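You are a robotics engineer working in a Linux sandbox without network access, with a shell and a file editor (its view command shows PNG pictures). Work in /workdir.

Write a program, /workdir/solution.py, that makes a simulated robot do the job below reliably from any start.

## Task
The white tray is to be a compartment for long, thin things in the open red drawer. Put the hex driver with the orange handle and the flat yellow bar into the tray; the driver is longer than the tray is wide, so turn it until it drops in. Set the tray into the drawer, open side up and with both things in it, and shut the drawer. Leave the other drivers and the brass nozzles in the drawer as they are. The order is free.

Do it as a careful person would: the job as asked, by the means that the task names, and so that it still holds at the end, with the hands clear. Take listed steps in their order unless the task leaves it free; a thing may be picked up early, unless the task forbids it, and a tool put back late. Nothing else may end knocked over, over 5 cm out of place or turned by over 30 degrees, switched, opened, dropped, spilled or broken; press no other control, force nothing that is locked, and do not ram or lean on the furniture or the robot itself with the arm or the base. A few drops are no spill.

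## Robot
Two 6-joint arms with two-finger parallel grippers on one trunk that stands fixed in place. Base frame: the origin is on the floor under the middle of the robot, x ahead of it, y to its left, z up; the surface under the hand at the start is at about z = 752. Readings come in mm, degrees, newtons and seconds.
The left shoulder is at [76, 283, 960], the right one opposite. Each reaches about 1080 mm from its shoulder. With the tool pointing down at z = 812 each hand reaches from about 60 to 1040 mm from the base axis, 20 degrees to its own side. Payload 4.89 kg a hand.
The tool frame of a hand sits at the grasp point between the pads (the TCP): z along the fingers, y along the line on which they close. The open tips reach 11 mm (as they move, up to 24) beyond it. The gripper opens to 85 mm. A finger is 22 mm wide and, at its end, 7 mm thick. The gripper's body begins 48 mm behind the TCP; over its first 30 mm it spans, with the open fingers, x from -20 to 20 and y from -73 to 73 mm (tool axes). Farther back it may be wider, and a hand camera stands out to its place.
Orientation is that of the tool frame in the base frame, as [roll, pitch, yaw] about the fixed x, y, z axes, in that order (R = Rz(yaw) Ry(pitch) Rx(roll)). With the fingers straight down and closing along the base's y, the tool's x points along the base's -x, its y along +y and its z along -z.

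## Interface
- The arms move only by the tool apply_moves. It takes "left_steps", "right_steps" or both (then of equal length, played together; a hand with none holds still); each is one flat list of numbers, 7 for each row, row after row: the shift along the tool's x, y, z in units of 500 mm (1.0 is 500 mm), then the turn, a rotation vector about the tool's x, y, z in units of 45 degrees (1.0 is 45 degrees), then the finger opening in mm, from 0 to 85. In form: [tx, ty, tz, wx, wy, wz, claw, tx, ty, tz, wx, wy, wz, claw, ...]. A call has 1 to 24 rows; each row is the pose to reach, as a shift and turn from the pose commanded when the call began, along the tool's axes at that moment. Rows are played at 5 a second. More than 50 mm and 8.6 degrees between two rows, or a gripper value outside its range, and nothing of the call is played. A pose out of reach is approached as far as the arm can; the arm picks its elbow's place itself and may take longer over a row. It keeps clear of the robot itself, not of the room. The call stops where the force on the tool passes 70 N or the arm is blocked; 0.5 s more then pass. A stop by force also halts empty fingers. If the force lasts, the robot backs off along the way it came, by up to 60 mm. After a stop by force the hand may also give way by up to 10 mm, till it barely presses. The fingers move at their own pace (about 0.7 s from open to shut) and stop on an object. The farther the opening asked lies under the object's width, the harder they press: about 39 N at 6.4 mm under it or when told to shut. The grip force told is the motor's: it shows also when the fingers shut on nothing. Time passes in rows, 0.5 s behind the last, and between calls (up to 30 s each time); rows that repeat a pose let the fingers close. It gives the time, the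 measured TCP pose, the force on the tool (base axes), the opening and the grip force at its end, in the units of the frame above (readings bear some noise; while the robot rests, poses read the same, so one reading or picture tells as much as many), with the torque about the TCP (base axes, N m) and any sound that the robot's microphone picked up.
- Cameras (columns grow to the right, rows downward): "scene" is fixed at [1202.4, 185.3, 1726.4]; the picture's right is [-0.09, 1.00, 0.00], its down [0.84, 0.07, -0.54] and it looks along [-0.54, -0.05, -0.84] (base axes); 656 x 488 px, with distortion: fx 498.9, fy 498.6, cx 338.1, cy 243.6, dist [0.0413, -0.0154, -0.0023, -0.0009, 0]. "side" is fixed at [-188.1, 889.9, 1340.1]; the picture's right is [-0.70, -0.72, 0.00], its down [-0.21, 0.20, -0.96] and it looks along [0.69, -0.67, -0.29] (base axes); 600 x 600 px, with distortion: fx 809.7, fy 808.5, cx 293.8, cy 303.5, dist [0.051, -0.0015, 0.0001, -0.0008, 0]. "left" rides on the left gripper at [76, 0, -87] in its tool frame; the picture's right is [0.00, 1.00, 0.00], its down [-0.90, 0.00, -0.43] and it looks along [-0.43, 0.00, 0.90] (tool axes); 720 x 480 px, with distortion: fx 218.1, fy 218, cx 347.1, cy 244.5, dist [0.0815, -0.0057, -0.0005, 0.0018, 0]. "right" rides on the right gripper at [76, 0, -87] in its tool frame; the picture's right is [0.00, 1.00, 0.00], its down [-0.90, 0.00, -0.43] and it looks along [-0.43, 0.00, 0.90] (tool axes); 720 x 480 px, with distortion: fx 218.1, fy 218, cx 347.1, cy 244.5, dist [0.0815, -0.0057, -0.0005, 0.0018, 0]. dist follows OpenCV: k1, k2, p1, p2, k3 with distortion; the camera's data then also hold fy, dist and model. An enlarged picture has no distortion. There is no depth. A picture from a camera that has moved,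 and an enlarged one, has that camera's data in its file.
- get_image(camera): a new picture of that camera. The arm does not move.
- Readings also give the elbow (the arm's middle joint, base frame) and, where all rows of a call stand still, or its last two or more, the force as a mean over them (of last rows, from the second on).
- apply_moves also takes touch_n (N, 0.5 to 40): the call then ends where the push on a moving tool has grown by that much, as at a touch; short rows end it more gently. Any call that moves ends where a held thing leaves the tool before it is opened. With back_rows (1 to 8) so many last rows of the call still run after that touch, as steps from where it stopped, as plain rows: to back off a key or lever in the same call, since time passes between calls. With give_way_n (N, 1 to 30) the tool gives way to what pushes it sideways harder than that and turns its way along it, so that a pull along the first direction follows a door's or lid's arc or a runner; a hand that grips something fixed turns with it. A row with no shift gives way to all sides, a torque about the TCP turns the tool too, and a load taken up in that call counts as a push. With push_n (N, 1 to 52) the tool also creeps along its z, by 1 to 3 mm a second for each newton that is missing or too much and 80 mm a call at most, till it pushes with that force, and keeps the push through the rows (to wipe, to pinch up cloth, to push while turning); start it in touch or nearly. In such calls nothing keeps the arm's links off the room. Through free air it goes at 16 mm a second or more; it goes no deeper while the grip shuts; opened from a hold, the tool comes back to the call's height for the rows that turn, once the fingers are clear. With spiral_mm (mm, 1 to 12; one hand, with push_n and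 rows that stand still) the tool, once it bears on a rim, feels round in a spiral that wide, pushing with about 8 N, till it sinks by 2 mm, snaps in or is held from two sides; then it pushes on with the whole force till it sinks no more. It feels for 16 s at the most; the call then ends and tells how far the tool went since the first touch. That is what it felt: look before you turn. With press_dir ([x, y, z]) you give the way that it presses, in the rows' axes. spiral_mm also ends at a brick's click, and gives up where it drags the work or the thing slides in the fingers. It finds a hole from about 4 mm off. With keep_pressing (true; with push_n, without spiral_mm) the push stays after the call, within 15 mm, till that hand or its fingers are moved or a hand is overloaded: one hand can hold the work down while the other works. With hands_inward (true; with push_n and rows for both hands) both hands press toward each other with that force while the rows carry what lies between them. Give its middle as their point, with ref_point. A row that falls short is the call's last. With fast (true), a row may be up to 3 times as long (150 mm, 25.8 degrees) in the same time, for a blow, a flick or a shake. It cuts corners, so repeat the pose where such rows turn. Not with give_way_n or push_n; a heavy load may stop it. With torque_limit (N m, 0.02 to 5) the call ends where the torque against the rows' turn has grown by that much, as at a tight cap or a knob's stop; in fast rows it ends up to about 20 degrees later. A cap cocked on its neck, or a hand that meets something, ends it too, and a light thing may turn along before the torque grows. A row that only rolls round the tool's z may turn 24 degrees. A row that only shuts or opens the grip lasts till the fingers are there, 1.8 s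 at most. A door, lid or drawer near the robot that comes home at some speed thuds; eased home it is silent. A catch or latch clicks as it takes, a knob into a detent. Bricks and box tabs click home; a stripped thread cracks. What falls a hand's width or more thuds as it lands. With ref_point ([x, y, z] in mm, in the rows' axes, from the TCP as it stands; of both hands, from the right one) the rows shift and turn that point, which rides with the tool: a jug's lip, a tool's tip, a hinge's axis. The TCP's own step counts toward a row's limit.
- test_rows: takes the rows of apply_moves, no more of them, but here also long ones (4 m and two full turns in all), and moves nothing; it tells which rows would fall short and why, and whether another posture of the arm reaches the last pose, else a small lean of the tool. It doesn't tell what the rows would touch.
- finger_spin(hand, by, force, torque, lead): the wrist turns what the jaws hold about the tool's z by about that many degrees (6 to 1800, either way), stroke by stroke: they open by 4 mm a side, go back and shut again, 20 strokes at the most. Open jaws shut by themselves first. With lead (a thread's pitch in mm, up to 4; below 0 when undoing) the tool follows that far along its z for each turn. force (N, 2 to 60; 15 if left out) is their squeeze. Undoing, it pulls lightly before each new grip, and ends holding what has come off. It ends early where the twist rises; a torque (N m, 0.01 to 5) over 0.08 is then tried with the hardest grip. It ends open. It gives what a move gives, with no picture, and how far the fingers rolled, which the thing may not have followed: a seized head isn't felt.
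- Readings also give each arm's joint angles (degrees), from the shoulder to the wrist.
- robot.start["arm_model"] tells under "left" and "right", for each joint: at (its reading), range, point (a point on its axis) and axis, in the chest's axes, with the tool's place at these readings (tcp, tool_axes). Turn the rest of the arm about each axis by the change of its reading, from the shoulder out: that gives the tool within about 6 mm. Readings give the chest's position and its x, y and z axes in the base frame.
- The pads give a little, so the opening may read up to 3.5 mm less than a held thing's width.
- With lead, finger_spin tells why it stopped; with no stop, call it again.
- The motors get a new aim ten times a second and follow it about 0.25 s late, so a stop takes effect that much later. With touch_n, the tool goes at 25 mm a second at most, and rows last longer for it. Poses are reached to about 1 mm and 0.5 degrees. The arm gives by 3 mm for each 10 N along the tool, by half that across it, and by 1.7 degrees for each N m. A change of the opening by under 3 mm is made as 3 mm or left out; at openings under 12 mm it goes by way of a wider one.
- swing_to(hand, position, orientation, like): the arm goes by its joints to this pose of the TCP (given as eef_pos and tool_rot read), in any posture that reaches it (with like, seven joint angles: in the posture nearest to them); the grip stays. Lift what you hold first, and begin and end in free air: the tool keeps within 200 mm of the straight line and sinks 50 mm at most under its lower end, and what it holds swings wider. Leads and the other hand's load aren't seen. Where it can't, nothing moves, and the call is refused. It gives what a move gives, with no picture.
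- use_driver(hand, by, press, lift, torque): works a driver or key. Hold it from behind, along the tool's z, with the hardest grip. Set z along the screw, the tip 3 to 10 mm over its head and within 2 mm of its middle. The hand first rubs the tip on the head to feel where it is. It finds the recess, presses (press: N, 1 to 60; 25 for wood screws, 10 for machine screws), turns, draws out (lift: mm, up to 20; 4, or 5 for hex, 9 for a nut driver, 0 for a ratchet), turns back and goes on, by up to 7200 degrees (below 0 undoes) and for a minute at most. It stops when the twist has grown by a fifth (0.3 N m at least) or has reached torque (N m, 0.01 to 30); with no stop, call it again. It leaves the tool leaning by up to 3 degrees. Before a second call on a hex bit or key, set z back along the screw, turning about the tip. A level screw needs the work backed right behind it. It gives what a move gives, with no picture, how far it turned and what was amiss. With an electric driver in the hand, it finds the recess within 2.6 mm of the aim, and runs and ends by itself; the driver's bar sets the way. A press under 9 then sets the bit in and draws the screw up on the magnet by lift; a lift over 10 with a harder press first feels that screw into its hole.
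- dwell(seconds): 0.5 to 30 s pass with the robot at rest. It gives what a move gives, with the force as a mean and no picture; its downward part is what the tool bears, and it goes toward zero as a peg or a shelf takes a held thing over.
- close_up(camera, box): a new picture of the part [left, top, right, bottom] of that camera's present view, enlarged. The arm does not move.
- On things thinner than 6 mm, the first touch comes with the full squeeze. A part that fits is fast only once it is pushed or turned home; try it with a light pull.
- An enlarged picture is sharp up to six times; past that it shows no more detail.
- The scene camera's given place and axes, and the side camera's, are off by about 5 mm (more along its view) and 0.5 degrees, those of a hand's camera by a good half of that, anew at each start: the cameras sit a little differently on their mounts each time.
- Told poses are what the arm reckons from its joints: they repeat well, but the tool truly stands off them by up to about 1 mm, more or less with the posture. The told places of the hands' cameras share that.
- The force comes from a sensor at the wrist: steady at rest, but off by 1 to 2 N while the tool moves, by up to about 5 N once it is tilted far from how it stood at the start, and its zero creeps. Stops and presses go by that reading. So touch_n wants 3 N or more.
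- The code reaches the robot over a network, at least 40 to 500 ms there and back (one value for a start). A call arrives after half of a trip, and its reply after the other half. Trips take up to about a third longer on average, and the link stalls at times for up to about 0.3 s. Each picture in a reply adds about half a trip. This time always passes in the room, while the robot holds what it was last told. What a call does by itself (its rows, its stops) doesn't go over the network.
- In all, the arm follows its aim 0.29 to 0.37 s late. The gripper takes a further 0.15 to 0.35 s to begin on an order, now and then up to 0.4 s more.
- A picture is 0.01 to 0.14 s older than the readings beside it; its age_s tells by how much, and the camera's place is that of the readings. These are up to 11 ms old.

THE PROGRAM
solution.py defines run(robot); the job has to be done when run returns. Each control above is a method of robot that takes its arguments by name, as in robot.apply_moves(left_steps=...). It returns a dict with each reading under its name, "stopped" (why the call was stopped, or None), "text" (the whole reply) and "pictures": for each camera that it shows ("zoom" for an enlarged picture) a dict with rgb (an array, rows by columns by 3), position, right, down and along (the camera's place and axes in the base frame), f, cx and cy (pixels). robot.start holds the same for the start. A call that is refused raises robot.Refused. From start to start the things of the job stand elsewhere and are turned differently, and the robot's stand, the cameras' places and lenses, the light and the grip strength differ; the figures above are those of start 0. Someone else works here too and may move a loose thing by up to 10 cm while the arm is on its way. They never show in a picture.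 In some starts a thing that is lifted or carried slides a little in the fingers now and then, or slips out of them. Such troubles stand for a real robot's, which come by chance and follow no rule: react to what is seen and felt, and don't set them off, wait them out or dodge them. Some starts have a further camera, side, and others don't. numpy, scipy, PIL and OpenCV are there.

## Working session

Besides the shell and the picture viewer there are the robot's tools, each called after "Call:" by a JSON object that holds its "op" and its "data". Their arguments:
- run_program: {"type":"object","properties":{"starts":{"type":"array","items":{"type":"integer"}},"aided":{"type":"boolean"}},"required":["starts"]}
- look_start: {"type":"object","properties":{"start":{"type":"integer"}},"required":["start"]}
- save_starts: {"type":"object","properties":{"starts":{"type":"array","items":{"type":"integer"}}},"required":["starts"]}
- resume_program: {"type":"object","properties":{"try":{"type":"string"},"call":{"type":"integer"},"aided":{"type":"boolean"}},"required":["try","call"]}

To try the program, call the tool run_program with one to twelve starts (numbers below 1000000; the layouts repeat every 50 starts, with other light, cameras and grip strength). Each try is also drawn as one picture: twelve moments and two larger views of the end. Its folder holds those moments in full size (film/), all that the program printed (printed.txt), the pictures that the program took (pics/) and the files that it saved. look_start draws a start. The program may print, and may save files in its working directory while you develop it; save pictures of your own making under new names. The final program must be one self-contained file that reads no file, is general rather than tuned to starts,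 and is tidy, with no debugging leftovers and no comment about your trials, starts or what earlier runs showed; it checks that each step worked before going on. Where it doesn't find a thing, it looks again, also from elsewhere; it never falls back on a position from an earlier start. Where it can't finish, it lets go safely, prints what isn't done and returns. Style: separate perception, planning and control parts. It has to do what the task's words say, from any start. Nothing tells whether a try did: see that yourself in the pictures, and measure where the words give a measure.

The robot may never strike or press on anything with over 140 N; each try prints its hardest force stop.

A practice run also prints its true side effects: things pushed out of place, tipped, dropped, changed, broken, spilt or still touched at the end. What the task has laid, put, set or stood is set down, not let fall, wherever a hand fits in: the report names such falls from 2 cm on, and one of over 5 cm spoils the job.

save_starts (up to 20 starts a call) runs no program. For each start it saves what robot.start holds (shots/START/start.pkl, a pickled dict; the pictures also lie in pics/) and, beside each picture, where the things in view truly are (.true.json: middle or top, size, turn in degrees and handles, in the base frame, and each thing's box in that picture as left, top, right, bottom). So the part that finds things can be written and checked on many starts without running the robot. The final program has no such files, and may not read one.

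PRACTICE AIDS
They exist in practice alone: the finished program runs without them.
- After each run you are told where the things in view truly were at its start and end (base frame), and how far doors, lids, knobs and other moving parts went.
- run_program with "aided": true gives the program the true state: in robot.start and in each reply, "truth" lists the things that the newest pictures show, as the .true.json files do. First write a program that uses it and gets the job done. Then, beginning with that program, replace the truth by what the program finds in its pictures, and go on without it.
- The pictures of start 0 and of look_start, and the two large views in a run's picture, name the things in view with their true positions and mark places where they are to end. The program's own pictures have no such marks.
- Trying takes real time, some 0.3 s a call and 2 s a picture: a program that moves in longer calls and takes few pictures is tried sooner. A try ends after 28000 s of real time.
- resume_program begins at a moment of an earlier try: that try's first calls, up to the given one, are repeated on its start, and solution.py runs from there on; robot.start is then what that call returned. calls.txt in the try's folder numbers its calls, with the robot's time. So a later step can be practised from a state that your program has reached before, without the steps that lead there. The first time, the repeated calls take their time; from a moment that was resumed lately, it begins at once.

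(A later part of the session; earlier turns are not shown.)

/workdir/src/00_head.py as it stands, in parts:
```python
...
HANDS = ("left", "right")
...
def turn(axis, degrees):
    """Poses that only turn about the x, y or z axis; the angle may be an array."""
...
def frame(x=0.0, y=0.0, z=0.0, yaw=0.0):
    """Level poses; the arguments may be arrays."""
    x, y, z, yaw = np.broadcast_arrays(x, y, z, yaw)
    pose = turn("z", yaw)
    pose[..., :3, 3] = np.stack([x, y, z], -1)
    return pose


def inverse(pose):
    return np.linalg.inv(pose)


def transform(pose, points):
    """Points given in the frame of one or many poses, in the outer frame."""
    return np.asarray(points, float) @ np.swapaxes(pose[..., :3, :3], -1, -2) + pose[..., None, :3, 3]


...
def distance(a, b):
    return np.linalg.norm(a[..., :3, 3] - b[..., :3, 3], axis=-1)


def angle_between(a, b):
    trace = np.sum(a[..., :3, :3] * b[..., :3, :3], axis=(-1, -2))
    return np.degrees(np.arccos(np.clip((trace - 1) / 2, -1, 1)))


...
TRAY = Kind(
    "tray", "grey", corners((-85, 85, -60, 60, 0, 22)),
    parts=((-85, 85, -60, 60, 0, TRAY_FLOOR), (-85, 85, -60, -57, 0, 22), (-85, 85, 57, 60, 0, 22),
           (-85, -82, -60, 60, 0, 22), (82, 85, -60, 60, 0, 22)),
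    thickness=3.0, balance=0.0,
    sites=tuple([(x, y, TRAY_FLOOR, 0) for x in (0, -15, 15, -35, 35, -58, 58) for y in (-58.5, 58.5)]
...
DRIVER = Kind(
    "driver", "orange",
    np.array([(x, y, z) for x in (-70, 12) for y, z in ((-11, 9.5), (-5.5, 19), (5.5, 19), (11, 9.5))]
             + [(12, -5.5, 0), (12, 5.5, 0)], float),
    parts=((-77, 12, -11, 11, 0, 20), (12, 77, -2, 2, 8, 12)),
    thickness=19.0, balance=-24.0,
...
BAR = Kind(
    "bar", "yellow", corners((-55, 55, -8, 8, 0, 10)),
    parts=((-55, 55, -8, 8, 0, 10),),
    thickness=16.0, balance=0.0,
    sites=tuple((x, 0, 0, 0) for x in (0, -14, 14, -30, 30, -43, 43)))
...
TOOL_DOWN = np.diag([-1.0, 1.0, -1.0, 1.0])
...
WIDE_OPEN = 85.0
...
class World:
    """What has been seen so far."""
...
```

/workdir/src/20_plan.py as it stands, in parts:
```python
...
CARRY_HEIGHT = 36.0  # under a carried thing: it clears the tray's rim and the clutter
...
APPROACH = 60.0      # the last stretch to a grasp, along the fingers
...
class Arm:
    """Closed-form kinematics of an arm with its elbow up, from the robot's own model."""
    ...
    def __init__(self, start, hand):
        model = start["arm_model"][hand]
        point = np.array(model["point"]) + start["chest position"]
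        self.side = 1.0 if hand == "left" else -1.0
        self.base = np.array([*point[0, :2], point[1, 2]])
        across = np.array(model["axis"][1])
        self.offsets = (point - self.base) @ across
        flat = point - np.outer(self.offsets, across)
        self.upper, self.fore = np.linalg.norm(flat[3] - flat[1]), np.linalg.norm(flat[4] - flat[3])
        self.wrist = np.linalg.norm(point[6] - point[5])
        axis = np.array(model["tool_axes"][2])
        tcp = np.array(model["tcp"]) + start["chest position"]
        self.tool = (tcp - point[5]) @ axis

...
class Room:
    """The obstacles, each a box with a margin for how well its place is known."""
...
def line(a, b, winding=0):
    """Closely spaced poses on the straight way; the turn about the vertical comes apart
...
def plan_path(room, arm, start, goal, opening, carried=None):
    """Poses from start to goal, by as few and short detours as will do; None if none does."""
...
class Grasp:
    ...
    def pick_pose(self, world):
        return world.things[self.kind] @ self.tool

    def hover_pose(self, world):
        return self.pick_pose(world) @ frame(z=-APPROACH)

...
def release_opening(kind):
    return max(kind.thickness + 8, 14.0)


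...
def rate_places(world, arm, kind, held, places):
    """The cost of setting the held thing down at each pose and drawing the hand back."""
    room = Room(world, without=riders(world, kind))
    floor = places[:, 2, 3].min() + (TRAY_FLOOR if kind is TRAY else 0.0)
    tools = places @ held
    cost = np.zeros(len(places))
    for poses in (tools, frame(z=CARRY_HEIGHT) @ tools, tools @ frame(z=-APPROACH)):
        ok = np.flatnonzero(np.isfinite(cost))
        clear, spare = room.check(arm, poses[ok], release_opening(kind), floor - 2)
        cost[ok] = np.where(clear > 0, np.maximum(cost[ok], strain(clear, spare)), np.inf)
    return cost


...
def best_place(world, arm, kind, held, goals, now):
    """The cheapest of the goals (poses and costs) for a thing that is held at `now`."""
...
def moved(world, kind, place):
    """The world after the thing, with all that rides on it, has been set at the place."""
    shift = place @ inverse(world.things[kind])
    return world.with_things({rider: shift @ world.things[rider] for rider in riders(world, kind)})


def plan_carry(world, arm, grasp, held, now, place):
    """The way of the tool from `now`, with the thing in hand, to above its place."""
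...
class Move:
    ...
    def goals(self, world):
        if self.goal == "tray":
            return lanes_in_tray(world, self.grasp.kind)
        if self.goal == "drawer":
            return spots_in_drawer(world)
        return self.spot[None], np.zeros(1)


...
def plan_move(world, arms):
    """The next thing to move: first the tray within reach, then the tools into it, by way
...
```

```bash
cd /workdir; python3 - <<'E'
p='src/20_plan.py'; s=open(p).read()
s=s.replace('self.wrist = np.linalg.norm(point[6] - point[5])','self.wrist = abs((point[6] - point[5]) @ model["axis"][5])')
s=s.replace('release_opening(kind), floor - 2)','release_opening(kind), floor)')
open(p,'w').write(s)
E
cd dev; (python3 sim.py $(seq 0 14) > /tmp/o1.txt & python3 sim.py $(seq 15 29) > /tmp/o2.txt; wait); cat /tmp/o1.txt /tmp/o2.txt | grep -v "tilt 0 skew 0.*bal 1" | cut -c1-150
```

```text
[ 60.  420.  960.1] [   0.  -138.  -138.    -7.    -7.  -134.  -134.1] 425.00004014215597 392.0585279845457 100.03018000000003 242.03512
[  60.  -420.   960.1] [  0. 138. 138.   7.   7. 134. 134.] 425.00436312573913 391.9444600335469 99.97971000000004 241.99085000000008
0 True
   left driver tilt 45 skew 24 cant 0 at [-30.  -3.] open 62 bal 1 cost 54 -> tray [876. 187.] yaw 89 c 7 paths 67 21 t 1.2
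1 True
2 True
   right bar tilt 24 skew 0 cant 0 at [-4.  0.] open 34 bal 1 cost 15 -> tray [800. -33.] yaw 172 c 14 paths 47 32 t 1.0
3 True
   right driver tilt 12 skew 0 cant 0 at [-22.  -0.] open 37 bal 1 cost 6 -> tray [894. -24.] yaw 55 c 1 paths 63 36 t 1.3
   right bar tilt 12 skew 0 cant 0 at [2. 0.] open 34 bal 1 cost 6 -> tray [917. -58.] yaw 55 c 37 paths 40 43 t 1.0
   right tray tilt 12 skew 0 cant 0 at [ -2. -58.] open 21 bal 1 cost 17 -> drawer [505.  78.] yaw -78 c 60 paths 59 72 t 1.5
4 True
   right bar tilt 12 skew 0 cant 0 at [-2.  0.] open 34 bal 1 cost 6 -> tray [850.  48.] yaw 161 c 15 paths 73 28 t 1.0
5 True
   left driver tilt 24 skew 0 cant 0 at [-20.  -0.] open 37 bal 1 cost 13 -> tray [917.  41.] yaw 34 c 6 paths 43 73 t 1.0
   right bar tilt 24 skew 0 cant 0 at [4. 0.] open 34 bal 1 cost 12 -> tray [941.   6.] yaw 34 c 13 paths 48 69 t 0.7
   left tray tilt 12 skew 0 cant 0 at [ -2. -58.] open 21 bal 1 cost 19 -> drawer [555.  28.] yaw -78 c 62 paths 65 70 t 1.1
6 False
   NO MOVE
7 True
   left bar tilt 24 skew 0 cant 0 at [-4.  0.] open 34 bal 1 cost 12 -> tray [802. 245.] yaw -166 c 13 paths 60 40 t 1.0
8 True
   left driver tilt 24 skew 0 cant 0 at [-20.   0.] open 37 bal 1 cost 12 -> tray [936. -32.] yaw -42 c 4 paths 58 33 t 1.6
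   left bar tilt 24 skew 0 cant 0 at [4. 0.] open 34 bal 1 cost 12 -> tray [908. -64.] yaw -42 c 13 paths 51 24 t 1.3
   right tray tilt 12 skew 0 cant 0 at [-2. 58.] open 21 bal 1 cost 23 -> drawer [505.  28.] yaw 102 c 61 paths 62 77 t 1.2
9 False
   left tray tilt 24 skew 0 cant 0 at [-11.  58.] open 21 bal 1 cost 23 -> bench [856.  62.] yaw -13 c 0 paths 60 19 t 1.4
   NO MOVE
10 True
   left tray tilt 45 skew 0 cant 0 at [84. -6.] open 21 bal 0 cost 38 -> bench [846.  37.] yaw 92 c 0 paths 57 25 t 1.4
   left bar tilt 24 skew 0 cant 0 at [-4.  0.] open 34 bal 1 cost 12 -> tray [871.  38.] yaw 92 c 13 paths 52 26 t 1.2
11 True
   left tray tilt 24 skew 12 cant 0 at [  4. -58.] open 28 bal 1 cost 34 -> bench [876. 112.] yaw -86 c 1 paths 57 18 t 1.5
   left bar tilt 12 skew 0 cant 0 at [-2.  0.] open 34 bal 1 cost 6 -> tray [901. 114.] yaw 94 c 15 paths 52 29 t 1.0
12 True
   right tray tilt 55 skew 0 cant 0 at [ 7. 58.] open 21 bal 0 cost 30 -> bench [846. -38.] yaw 75 c 4 paths 66 26 t 1.7
   left driver tilt 12 skew 0 cant 0 at [-22.   0.] open 37 bal 1 cost 6 -> tray [830. -34.] yaw -105 c 8 paths 39 30 t 1.3
   right bar tilt 12 skew 0 cant 0 at [-2.  0.] open 34 bal 1 cost 6 -> tray [870. -44.] yaw -105 c 13 paths 44 25 t 1.2
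13 True
   left driver tilt 12 skew 0 cant 0 at [-26.   0.] open 37 bal 1 cost 6 -> tray [866.  18.] yaw 154 c 3 paths 58 51 t 1.0
   right bar tilt 35 skew 0 cant 0 at [5. 0.] open 34 bal 1 cost 18 -> tray [884.  55.] yaw -26 c 15 paths 41 30 t 1.0
   left tray tilt 12 skew 0 cant 0 at [  2. -58.] open 21 bal 1 cost 17 -> drawer [555.  78.] yaw -78 c 61 paths 50 65 t 1.4
14 True
   left driver tilt 12 skew 0 cant 0 at [-22.   0.] open 37 bal 1 cost 6 -> tray [857.  34.] yaw 53 c 8 paths 35 31 t 0.9
   left bar tilt 45 skew 12 cant 0 at [ 8. -1.] open 43 bal 1 cost 51 -> tray [856.  22.] yaw -127 c 17 paths 65 47 t 0.6
15 True
   right bar tilt 24 skew 0 cant 0 at [26.  0.] open 34 bal 0 cost 31 -> bench [ 776. -288.] yaw -167 c 0 paths 48 7 t 0.9
   right bar tilt 24 skew 0 cant 0 at [-4.  0.] open 34 bal 1 cost 13 -> tray [805. -35.] yaw -155 c 12 paths 47 38 t 0.9
16 True
   right tray tilt 24 skew 0 cant 0 at [ 4. 58.] open 21 bal 1 cost 18 -> bench [856. -63.] yaw 21 c 0 paths 63 17 t 2.0
   left driver tilt 12 skew 0 cant 0 at [-22.   0.] open 37 bal 1 cost 6 -> tray [850. -47.] yaw 21 c 2 paths 36 44 t 1.2
   right tray tilt 12 skew 0 cant 0 at [ 2. 58.] open 21 bal 1 cost 16 -> drawer [555.  78.] yaw 102 c 62 paths 52 63 t 1.6
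17 True
   left driver tilt 24 skew 0 cant 0 at [-20.   0.] open 37 bal 1 cost 12 -> tray [753.  78.] yaw -16 c 3 paths 61 28 t 0.9
18 True
19 True
   left bar tilt 12 skew 0 cant 0 at [2. 0.] open 34 bal 1 cost 6 -> tray [785. 225.] yaw -31 c 14 paths 50 38 t 1.0
20 True
   left driver tilt 24 skew 0 cant 0 at [-28.   0.] open 37 bal 1 cost 12 -> tray [846.  46.] yaw 177 c 1 paths 77 34 t 1.3
   right bar tilt 12 skew 0 cant 0 at [2. 0.] open 34 bal 1 cost 6 -> tray [844.   4.] yaw -3 c 14 paths 44 40 t 1.2
21 True
   right tray tilt 24 skew 0 cant 0 at [-11.  58.] open 21 bal 1 cost 25 -> bench [866. 112.] yaw 76 c 0 paths 54 19 t 1.9
   left driver tilt 12 skew 0 cant 0 at [-22.   0.] open 37 bal 1 cost 11 -> tray [850. 116.] yaw -104 c 2 paths 62 38 t 1.2
   right bar tilt 35 skew 0 cant 0 at [5. 0.] open 34 bal 1 cost 18 -> tray [890. 106.] yaw 76 c 14 paths 60 23 t 1.4
22 True
   right driver tilt 24 skew 0 cant 0 at [-20.   0.] open 37 bal 1 cost 12 -> tray [900. -26.] yaw 53 c 4 paths 70 30 t 1.1
   right bar tilt 24 skew 0 cant 0 at [-4.  0.] open 34 bal 1 cost 12 -> tray [934. -51.] yaw -127 c 12 paths 65 28 t 1.0
   right tray tilt 12 skew 0 cant 0 at [ 2. 58.] open 21 bal 1 cost 17 -> drawer [505.  28.] yaw 102 c 60 paths 63 73 t 1.2
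23 True
   left tray tilt 35 skew 0 cant 0 at [-5. 58.] open 21 bal 0 cost 18 -> bench [886. 137.] yaw 106 c 0 paths 58 20 t 1.8
   left bar tilt 12 skew 0 cant 0 at [2. 0.] open 34 bal 1 cost 7 -> tray [910. 144.] yaw -74 c 15 paths 46 34 t 0.9
24 True
   right bar tilt 45 skew 0 cant 0 at [37.  0.] open 34 bal 0 cost 47 -> bench [ 866. -213.] yaw 175 c 0 paths 50 8 t 1.1
   right bar tilt 35 skew 0 cant 0 at [-5.  0.] open 34 bal 1 cost 18 -> tray [767.  53.] yaw -177 c 12 paths 50 44 t 1.1
25 True
   right tray tilt 24 skew 0 cant 0 at [ 4. 58.] open 21 bal 1 cost 16 -> bench [886. 162.] yaw 62 c 8 paths 53 22 t 2.3
   right bar tilt 35 skew 0 cant 0 at [5. 0.] open 34 bal 1 cost 18 -> tray [902. 138.] yaw 62 c 18 paths 35 60 t 0.8
26 False
   NO MOVE
27 True
   right tray tilt 24 skew 0 cant 0 at [-4. 58.] open 21 bal 1 cost 18 -> bench [856. -63.] yaw 125 c 0 paths 61 14 t 2.2
   left driver tilt 12 skew 0 cant 0 at [-22.   0.] open 37 bal 1 cost 6 -> tray [870. -53.] yaw -55 c 5 paths 60 33 t 1.2
28 True
   right driver tilt 35 skew 0 cant 0 at [-19.   0.] open 37 bal 1 cost 25 -> tray [ 932. -135.] yaw 16 c 4 paths 78 46 t 1.3
   right tray tilt 12 skew 0 cant 0 at [ 2. 58.] open 21 bal 1 cost 16 -> bench [ 876. -113.] yaw 16 c 0 paths 71 10 t 1.9
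   right tray tilt 12 skew 0 cant 0 at [ 2. 58.] open 21 bal 1 cost 16 -> drawer [455. -22.] yaw 102 c 62 paths 67 78 t 1.3
29 True
   left bar tilt 35 skew 0 cant 0 at [-5.  0.] open 34 bal 1 cost 18 -> tray [927. 231.] yaw 147 c 13 paths 63 58 t 1.0
```

```bash
cd /workdir; cat > src/30_control.py <<'E'
# ======================================================================================
# Control
# ======================================================================================

class Body:
    """The robot's moves and senses, with its latest readings."""
    MOST_ROWS = 24

    def __init__(self, robot):
        self.robot = robot
        self.reading = robot.start
        self.opening = {hand: WIDE_OPEN for hand in HANDS}   # as last asked for

    def pose(self, hand):
        pose = frame(*self.reading[f"{hand}_eef_pos"])
        pose[:3, :3] = Rotation.from_euler("xyz", self.reading[f"{hand}_tool_rot"], degrees=True).as_matrix()
        return pose

    def gap(self, hand):
        return self.reading[f"{hand}_finger_gap"]

    def force(self, hand):
        return np.array(self.reading[f"{hand}_contact_force"])

    def play(self, hand, poses, **options):
        """One call, with a row for each pose.  Returns why it stopped, or None."""
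        steps = inverse(self.pose(hand)) @ np.asarray(poses)
        turns = Rotation.from_matrix(steps[:, :3, :3]).as_rotvec(degrees=True)
        rows = np.column_stack([steps[:, :3, 3] / 500, turns / 45, np.full(len(steps), self.opening[hand])])
        self.reading = self.robot.apply_moves(**{f"{hand}_steps": rows.ravel().tolist()}, **options)
        return self.reading["stopped"]

    def follow(self, hand, path, stride=45.0, **options):
        """Go along a path, by `stride` a row at most, easing in and out."""
        effort = np.maximum(distance(path[1:], path[:-1]) / stride,
                            angle_between(path[1:], path[:-1]) / min(6.5, stride / 4))
        done = np.concatenate([[0], np.cumsum(effort)])
        for leg in np.array_split(np.arange(1, len(path)), int(done[-1] / (self.MOST_ROWS - 3)) + 1):
            first, last = done[leg[0] - 1], done[leg[-1]]
            weights = np.ones(min(int(np.ceil(last - first)) + 1, self.MOST_ROWS))
            weights[[0, -1]] = 0.5
            marks = np.interp(first + (last - first) * np.cumsum(weights) / weights.sum(), done, range(len(path)))
            stopped = self.play(hand, [self.between(path, mark) for mark in marks], **options)
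            if stopped:
                return stopped
        return None

    @staticmethod
    def between(path, mark):
        index = min(int(mark), len(path) - 2)
        step, part = inverse(path[index]) @ path[index + 1], frame()
        part[:3, 3] = step[:3, 3] * (mark - index)
        part[:3, :3] = Rotation.from_rotvec(Rotation.from_matrix(step[:3, :3]).as_rotvec() * (mark - index)).as_matrix()
        return path[index] @ part

    def go(self, hand, goal, stride=30.0, **options):
        return self.follow(hand, line(self.pose(hand), goal), stride, **options)

    def set_fingers(self, hand, opening):
        """Open or shut the fingers where the hand is; gives the gap they come to."""
        self.opening[hand] = float(np.clip(opening, 0, WIDE_OPEN))
        self.play(hand, [self.pose(hand)] * 2)
        return self.gap(hand)


E
cat > dev/xhead.py <<'E'
import json
def show(b,hand,tag=''):
    r=b.reading
    print(tag,'t',r['time_s'],'pos',r[hand+'_eef_pos'],'F',r[hand+'_contact_force'],'T',r[hand+'_ft_torque'],'gap',r[hand+'_finger_gap'],r[hand+'_gripper_force'],'stop',r['stopped'],[l for l in r['text'].split('\n') if not l.startswith(('left','right','chest','time'))])
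def tr(robot,names=('hex driver','test bar','sorting tray'),cam='scene'):
    r=robot.get_image(camera=cam)
    t=r['truth']; t=t['things'] if isinstance(t,dict) else t
    for x in t:
        if x['name'] in names: print('    ',x['name'],x['centre'],x['yaw'],x['tilt'],x['foot_top_z'])
def world0(off,things):
    w=World(); F=frame
    w.bench=F(676+off[0],17+off[1]); w.drawer=F(378+off[0],17+off[1]); w.things={k:F(v[0],v[1],900,v[2]) for k,v in things.items()}
    O=F(*off,0)
    w.clutter=[(O@F(x,y,900,a),(-l,l,-b,b,0,30)) for x,y,a,l,b in ((1036,310,0,18,18),(1106,370,25,18,18),(1176,280,50,18,18),(1140,120,30,27,12),(1040,525,0,42,72))]
    w.contents=[(O@F(548,y,752),(-9,9,-9,9,0,22)) for y in (-193,-157,-103,-64,-10)]+[(O@F(456,137,752,-78),(-77,77,-11,11,0,22)),(O@F(647,132,752,-77),(-77,77,-11,11,0,22))]
    return w
E
cat > dev/e4.py <<'E'
def run(robot):
    b=Body(robot); arms={h:Arm(robot.start,h) for h in HANDS}
    w=world0((0,0),{DRIVER:(1020,121,95),BAR:(748,88,90),TRAY:(859,187,-91)})
    b.go('right',frame(380,-600,1150)@TOOL_DOWN,45)
    for i in range(3):
        m=plan_move(w,arms); g=m.grasp; h=g.hand; arm=arms[h]
        print('MOVE',g.kind.name,h,m.goal)
        b.opening[h]=g.opening
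        b.follow(h,plan_path(Room(w),arm,b.pose(h),g.hover_pose(w),g.opening)); show(b,h,'hover')
        robot.close_up(camera=h,box=[150,70,550,337])
        b.go(h,g.pick_pose(w),touch_n=6); show(b,h,'down'); print(g.pick_pose(w)[:3,3])
        b.set_fingers(h,0); show(b,h,'shut')
        robot.close_up(camera=h,box=[150,70,550,337]); tr(robot)
        b.go(h,frame(z=CARRY_HEIGHT)@b.pose(h),15); show(b,h,'up')
        b.reading=robot.dwell(seconds=1); show(b,h,'dwell')
        robot.close_up(camera=h,box=[150,70,550,337]); tr(robot)
        place,_=best_place(w,arm,g.kind,g.held,m.goals(w),b.pose(h))
        b.follow(h,plan_carry(w,arm,g,g.held,b.pose(h),place),30); show(b,h,'above')
        robot.close_up(camera=h,box=[150,70,550,337]); tr(robot)
        b.go(h,frame(z=-4)@place@g.held,touch_n=4); show(b,h,'set'); print((place@g.held)[:3,3])
        b.set_fingers(h,release_opening(g.kind)); show(b,h,'open')
        b.go(h,b.pose(h)@frame(z=-APPROACH)); 
        robot.close_up(camera=h,box=[150,70,550,337]); tr(robot,cam=h)
        w=moved(w,g.kind,place)
    h='left'
    b.go(h,frame(520,135,1080)@TOOL_DOWN); robot.close_up(camera=h,box=[170,40,530,280])
    b.opening[h]=0
    A=TOOL_DOWN@turn('y',-22)@frame(z=-24)
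    b.go(h,frame(340,60,1000)@A); b.go(h,frame(340,60,840)@A); show(b,h,'front')
    b.go(h,frame(390,60,840)@A,touch_n=3); show(b,h,'touch')
    for x in (450,550,650): b.go(h,frame(x,60,840)@A,10); show(b,h,'push')
    b.go(h,frame(690,60,840)@A,touch_n=12); show(b,h,'home'); print(transform(b.pose(h),[(-11,0,24)]))
    b.go(h,frame(600,60,860)@A); robot.close_up(camera=h,box=[170,40,530,280])
    b.go(h,frame(500,60,1050)@A); robot.close_up(camera=h,box=[170,40,530,280])
E
cat src/00_head.py src/20_plan.py src/30_control.py dev/xhead.py dev/e4.py > solution.py
```

```text
(no output)
```

Call:
{"op": "run_program", "data": {"starts": [0], "aided": true}}

```text
start 0: the program ran to its end; ended at 115 s after 69 calls; force stops 0; side effects: hex driver doesn't lie flat; picture: runs/006_start0/film.png
truly, at the start (base frame, mm): hex driver middle [1020.0, 121.0, 910.0], turned 95.0 degrees; white sorting tray top [859.0, 187.0, 903.0], turned -91.0 degrees; test bar middle [748.0, 88.0, 905.0], turned 90.0 degrees; sorting tray middle [859.0, 187.0, 911.0], turned -91.0 degrees; inside of the third island drawer top [594.0, 17.0, 752.0], turned -90.0 degrees; third island drawer middle [536.0, 17.0, 784.0], slid to 300.0 (shut 0.0, open 312.0); brass nozzle middle [548.0, -103.0, 762.0], turned -84.0 degrees; brass nozzle middle [549.0, -64.0, 762.0], turned -76.0 degrees; brass nozzle middle [547.0, -157.0, 762.0], turned -104.0 degrees; hex driver middle [647.0, 132.0, 762.0], turned -77.0 degrees; brass nozzle middle [548.0, -193.0, 762.0], turned -77.0 degrees; brass nozzle middle [548.0, -10.0, 762.0], turned -97.0 degrees; hex driver middle [456.0, 137.0, 762.0], turned -78.0 degrees
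truly, at the end (base frame, mm): hex driver middle [872.0, 128.0, 770.0], turned 102.0 degrees; test bar middle [829.0, 123.0, 760.0], turned 102.0 degrees; sorting tray middle [854.0, 128.0, 763.0], turned -78.0 degrees; third island drawer middle [836.0, 17.0, 784.0], slid to -0.0 (shut 0.0, open 312.0); hex driver middle [756.0, 137.0, 762.0], turned -78.0 degrees
truly, parts that move: third island drawer slides from 0 (shut) to 312 (open) mm: 300 at the start, -0 to 300 on the way, -0 at the end; third pull-out board slides from 0 (shut) to 300 (open) mm: 0 at the start, 0 to 0 on the way, 0 at the end; white printer model dial turns from 0 (shut) to 60 (open) degrees: -0 at the start, -0 to -0 on the way, -0 at the end; second island drawer slides from 0 (shut) to 312 (open) mm: 0 at the start, 0 to 0 on the way, 0 at the end
[]
     hex driver [572.0, 127.0, 802.0] 102.0 8 [781.0, 822.0]
     test bar [529.0, 124.0, 792.0] 102.0 2 [785.0, 799.0]
     sorting tray [554.0, 129.0, 795.0] -78.0 2 [780.0, 810.0]
     hex driver [456.0, 137.0, 762.0] -78.0 0 [752.0, 772.0]
     hex driver [647.0, 132.0, 762.0] -77.0 0 [752.0, 772.0]
set t 82.6 pos [498.2, 115.7, 787.1] F [0.1, -0.1, -1.4] T [0.0, 0.09, 0.0] gap 2.7 33.8 stop stopped in row 3 (left hand): the force on the tool changed by as much as was asked; the commanded pose now lies on the row's line, as far along as the tool got ["stopped in row 3 (left hand): the force on the tool changed by as much as was asked; the commanded pose now lies on the row's line, as far along as the tool got"]
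[497.77836536 115.83716609 780.6594759 ]
open t 84.3 pos [497.9, 116.0, 787.3] F [0.0, 0.0, -0.1] T [0.0, 0.01, 0.0] gap 14.1 0.1 stop None []
     hex driver [572.0, 127.0, 770.0] 102.0 10 [747.0, 794.0]
     test bar [529.0, 123.0, 760.0] 102.0 0 [755.0, 765.0]
     sorting tray [554.0, 128.0, 763.0] -78.0 0 [752.0, 774.0]
     hex driver [456.0, 137.0, 762.0] -78.0 0 [752.0, 772.0]
     hex driver [647.0, 132.0, 762.0] -77.0 0 [752.0, 772.0]
front t 95.9 pos [331.2, 60.1, 862.1] F [0.1, -0.8, 0.6] T [0.09, 0.06, 0.05] gap 0.0 31.5 stop None []
touch t 98.2 pos [360.1, 60.8, 861.7] F [0.4, -1.3, 0.1] T [0.15, 0.07, 0.05] gap 0.0 31.6 stop stopped in row 2 (left hand): the force on the tool changed by as much as was asked; the commanded pose now lies on the row's line, as far along as the tool got ["stopped in row 2 (left hand): the force on the tool changed by as much as was asked; the commanded pose now lies on the row's line, as far along as the tool got"]
push t 101.2 pos [440.4, 60.2, 862.6] F [-3.2, -1.3, 0.0] T [0.05, 0.05, 0.02] gap 0.0 29.0 stop None []
push t 104.5 pos [541.4, 60.6, 862.8] F [-1.6, -1.8, -0.8] T [0.11, 0.16, 0.03] gap 0.0 31.2 stop None []
push t 107.5 pos [640.8, 59.6, 862.3] F [-2.1, -0.3, 0.0] T [0.13, 0.05, 0.06] gap 0.0 28.9 stop None []
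home t 109.6 pos [659.5, 59.9, 862.3] F [-2.2, -0.6, 0.9] T [0.07, 0.09, 0.04] gap 0.0 28.6 stop stopped in row 3 (left hand): the force on the tool changed by as much as was asked; the commanded pose now lies on the row's line, as far along as the tool got ['heard: thud', "stopped in row 3 (left hand): the force on the tool changed by as much as was asked; the commanded pose now lies on the row's line, as far along as the tool got"]
[[678.72116798  59.8664527  844.20177975]]
```

```bash
cd /workdir; ls; ls src dev runs; wc -l src/*; cat src/00_head.py
```

```text
dev
pics
runs
shots
solution.py
src
start0
summ.py
v
dev:
core0.py
e1.py
e2.py
e3.py
e4.py
sim.py
t1.py
t2.py
t3.py
t4.py
tile.py
util.py
xhead.py

runs:
003_start0
004_start0
005_start0
006_start0

src:
00_head.py
20_plan.py
30_control.py
  208 src/00_head.py
  540 src/20_plan.py
   65 src/30_control.py
  813 total
"""Put the orange hex driver and the yellow bar into the white tray, set the tray
into the open red drawer, and shut the drawer.

The parts are, in this order: shapes, perception, planning, control, and the job,
which ties them together.  Lengths are in mm, angles in degrees, forces in N.
A pose is a 4 x 4 matrix, in the base frame unless its name says otherwise.
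"""
import heapq
import itertools
from dataclasses import dataclass, field, replace

import cv2
import numpy as np
from scipy.spatial.transform import Rotation

HANDS = ("left", "right")


class Setback(Exception):
    """A step did not work out; the job looks again and goes on from what it sees."""


# ======================================================================================
# Shapes
# ======================================================================================

def turn(axis, degrees):
    """Poses that only turn about the x, y or z axis; the angle may be an array."""
    angle = np.radians(np.asarray(degrees, float))
    i, j = {"x": (1, 2), "y": (2, 0), "z": (0, 1)}[axis]
    pose = np.tile(np.eye(4), angle.shape + (1, 1))
    pose[..., i, i] = pose[..., j, j] = np.cos(angle)
    pose[..., j, i] = np.sin(angle)
    pose[..., i, j] = -np.sin(angle)
    return pose


def frame(x=0.0, y=0.0, z=0.0, yaw=0.0):
    """Level poses; the arguments may be arrays."""
    x, y, z, yaw = np.broadcast_arrays(x, y, z, yaw)
    pose = turn("z", yaw)
    pose[..., :3, 3] = np.stack([x, y, z], -1)
    return pose


def inverse(pose):
    return np.linalg.inv(pose)


def transform(pose, points):
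    """Points given in the frame of one or many poses, in the outer frame."""
    return np.asarray(points, float) @ np.swapaxes(pose[..., :3, :3], -1, -2) + pose[..., None, :3, 3]


def wrap(degrees, period=360.0):
    return (degrees + period / 2) % period - period / 2


def yaw_of(pose):
    return np.degrees(np.arctan2(-pose[..., 0, 1], pose[..., 1, 1]))


def tilt_of(pose):
    return np.degrees(np.arccos(np.clip(pose[..., 2, 2], -1, 1)))


def levelled(pose, z):
    return frame(pose[0, 3], pose[1, 3], z, yaw_of(pose))


def distance(a, b):
    return np.linalg.norm(a[..., :3, 3] - b[..., :3, 3], axis=-1)


def angle_between(a, b):
    trace = np.sum(a[..., :3, :3] * b[..., :3, :3], axis=(-1, -2))
    return np.degrees(np.arccos(np.clip((trace - 1) / 2, -1, 1)))


def grid(*axes):
    """All combinations of the values, as one flat array for each axis."""
    return [a.ravel().astype(float) for a in np.meshgrid(*axes, indexing="ij")]


def corners(box):
    """A box is (x from, x to, y from, y to, z from, z to)."""
    return np.array(list(itertools.product(box[0:2], box[2:4], box[4:6])), float)


@dataclass(frozen=True, eq=False)
class Kind:
    """A thing of the job, in its own frame: x along it, the origin under its middle."""
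    name: str
    colour: str
    outline: np.ndarray   # corners of the convex part that has this colour
    parts: tuple          # boxes that make it up
    thickness: float      # between the pads
    balance: float        # x of its centre of mass
    sites: tuple          # where to take it: x, y, the floor under the tips, direction

    @property
    def extent(self):
        points = np.concatenate([corners(part) for part in self.parts])
        return np.stack([points.min(0), points.max(0)], 1).ravel()


TRAY_FLOOR = 3.0
TRAY_INSIDE = (82.0, 57.0)
TRAY = Kind(
    "tray", "grey", corners((-85, 85, -60, 60, 0, 22)),
    parts=((-85, 85, -60, 60, 0, TRAY_FLOOR), (-85, 85, -60, -57, 0, 22), (-85, 85, 57, 60, 0, 22),
           (-85, -82, -60, 60, 0, 22), (82, 85, -60, 60, 0, 22)),
    thickness=3.0, balance=0.0,
    sites=tuple([(x, y, TRAY_FLOOR, 0) for x in (0, -15, 15, -35, 35, -58, 58) for y in (-58.5, 58.5)]
                + [(x, y, TRAY_FLOOR, 90) for y in (0, -33, 33) for x in (-83.5, 83.5)]))
DRIVER = Kind(
    "driver", "orange",
    np.array([(x, y, z) for x in (-70, 12) for y, z in ((-11, 9.5), (-5.5, 19), (5.5, 19), (11, 9.5))]
             + [(12, -5.5, 0), (12, 5.5, 0)], float),
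    parts=((-77, 12, -11, 11, 0, 20), (12, 77, -2, 2, 8, 12)),
    thickness=19.0, balance=-24.0,
    sites=tuple((x, 0, 0, 0) for x in (-24, -36, -12, -56, -2)))
BAR = Kind(
    "bar", "yellow", corners((-55, 55, -8, 8, 0, 10)),
    parts=((-55, 55, -8, 8, 0, 10),),
    thickness=16.0, balance=0.0,
    sites=tuple((x, 0, 0, 0) for x in (0, -14, 14, -30, 30, -43, 43)))
TOOLS = (DRIVER, BAR)

# The bench's frame: on the floor under its front edge, abreast of the drawer's middle,
# with x into the bench.  The printer is part of the bench.
BENCH_TOP = 900.0
BENCH_SLAB = (0, 900, -1000, 1500, 876, BENCH_TOP)
BENCH_BODY = ((2, 900, -1000, -262, 0, 876), (2, 900, 262, 1500, 0, 876))
WORK_AREA = (0, 540, -560, 660)
PRINTER = (
    (352, 520, -169, -105, 900, 1380),   # near tower
    (272, 304, -169, -105, 900, 925),    # its foot, in steps
    (304, 329, -169, -105, 900, 965),
    (329, 352, -169, -105, 900, 1060),
    (342, 445, -700, -129, 1195, 1300),  # gantry
    (352, 445, -700, -169, 900, 1380),   # frame
    (222, 304, -462, -322, 965, 1026),   # bin under the bed
    (222, 354, -334, -309, 935, 1005),   # cable chain
    (245, 354, -334, -309, 912, 935),
    (294, 555, -507, -279, 1005, 1062),  # bed
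    (309, 525, -462, -317, 900, 1005),
    (334, 425, -272, -203, 900, 975),    # dial
    (262, 525, -707, -557, 900, 1030))   # control panel

# The drawer's frame: on the floor under the middle of its front's outer face, x into it.
DRAWER_FLOOR = 752.0
DRAWER_SHUT = 2.0   # x of this frame in the bench's, with the drawer home
DRAWER_INSIDE = (25, 407, -246, 246)
DRAWER_FRONT = (0, 16, -269, 269, 720, 874)
DRAWER_BOX = ((16, 25, -256, 256, 742, 853), (16, 417, -256, -246, 742, 853),
              (16, 417, 246, 256, 742, 853), (16, 417, -256, 256, 742, DRAWER_FLOOR))

# The robot.
TRUNK = ((-160, 160, -545, 545, 0, 800), (-35, 35, -35, 35, 800, 1900))
TOOL_DOWN = np.diag([-1.0, 1.0, -1.0, 1.0])
FINGER_HALF_WIDTH = 11.0
FINGER_TIP, FINGER_ROOT = 7.0, 14.0   # thickness
WIDE_OPEN = 85.0


def tip_reach(opening):
    """How far the finger tips stand beyond the TCP; they move on an arc."""
    return np.sqrt(57.0 ** 2 - ((np.asarray(opening, float) - 11) / 2) ** 2) - 32.7


@dataclass
class World:
    """What has been seen so far."""
    bench: np.ndarray = None
    drawer: np.ndarray = None
    things: dict = field(default_factory=dict)     # Kind -> pose
    clutter: list = field(default_factory=list)    # (pose, box) of other things on the bench
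    contents: list = field(default_factory=list)   # (pose, box) of other things in the drawer

    def with_things(self, changes):
        """A copy in which things stand elsewhere, or (None) are taken away."""
        things = {kind: pose for kind, pose in {**self.things, **changes}.items() if pose is not None}
        return replace(self, things=things)

    def on_bench(self, kind):
        return self.things[kind][2, 3] > BENCH_TOP - 30

    def within_tray(self, kind):
        """Whether the tool lies between the tray's walls, and on its floor."""
        if kind not in self.things or TRAY not in self.things:
            return False
        pose = inverse(self.things[TRAY]) @ self.things[kind]
        reach = np.abs(transform(pose, np.concatenate([corners(part) for part in kind.parts]))).max(0)
        return bool(np.all(reach[:2] < np.add(TRAY_INSIDE, 3.0)) and tilt_of(pose) < 5.0
                    and abs(pose[2, 3] - TRAY_FLOOR) < 8.0)

    def loose_tools(self):
        return [kind for kind in TOOLS if not self.within_tray(kind)]

    def load(self):
        """The tools that ride in the tray, with their poses in its frame."""
        return {kind: inverse(self.things[TRAY]) @ self.things[kind] for kind in TOOLS if self.within_tray(kind)}

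    def drawer_gap(self):
        return DRAWER_SHUT - (inverse(self.bench) @ self.drawer)[0, 3]
```

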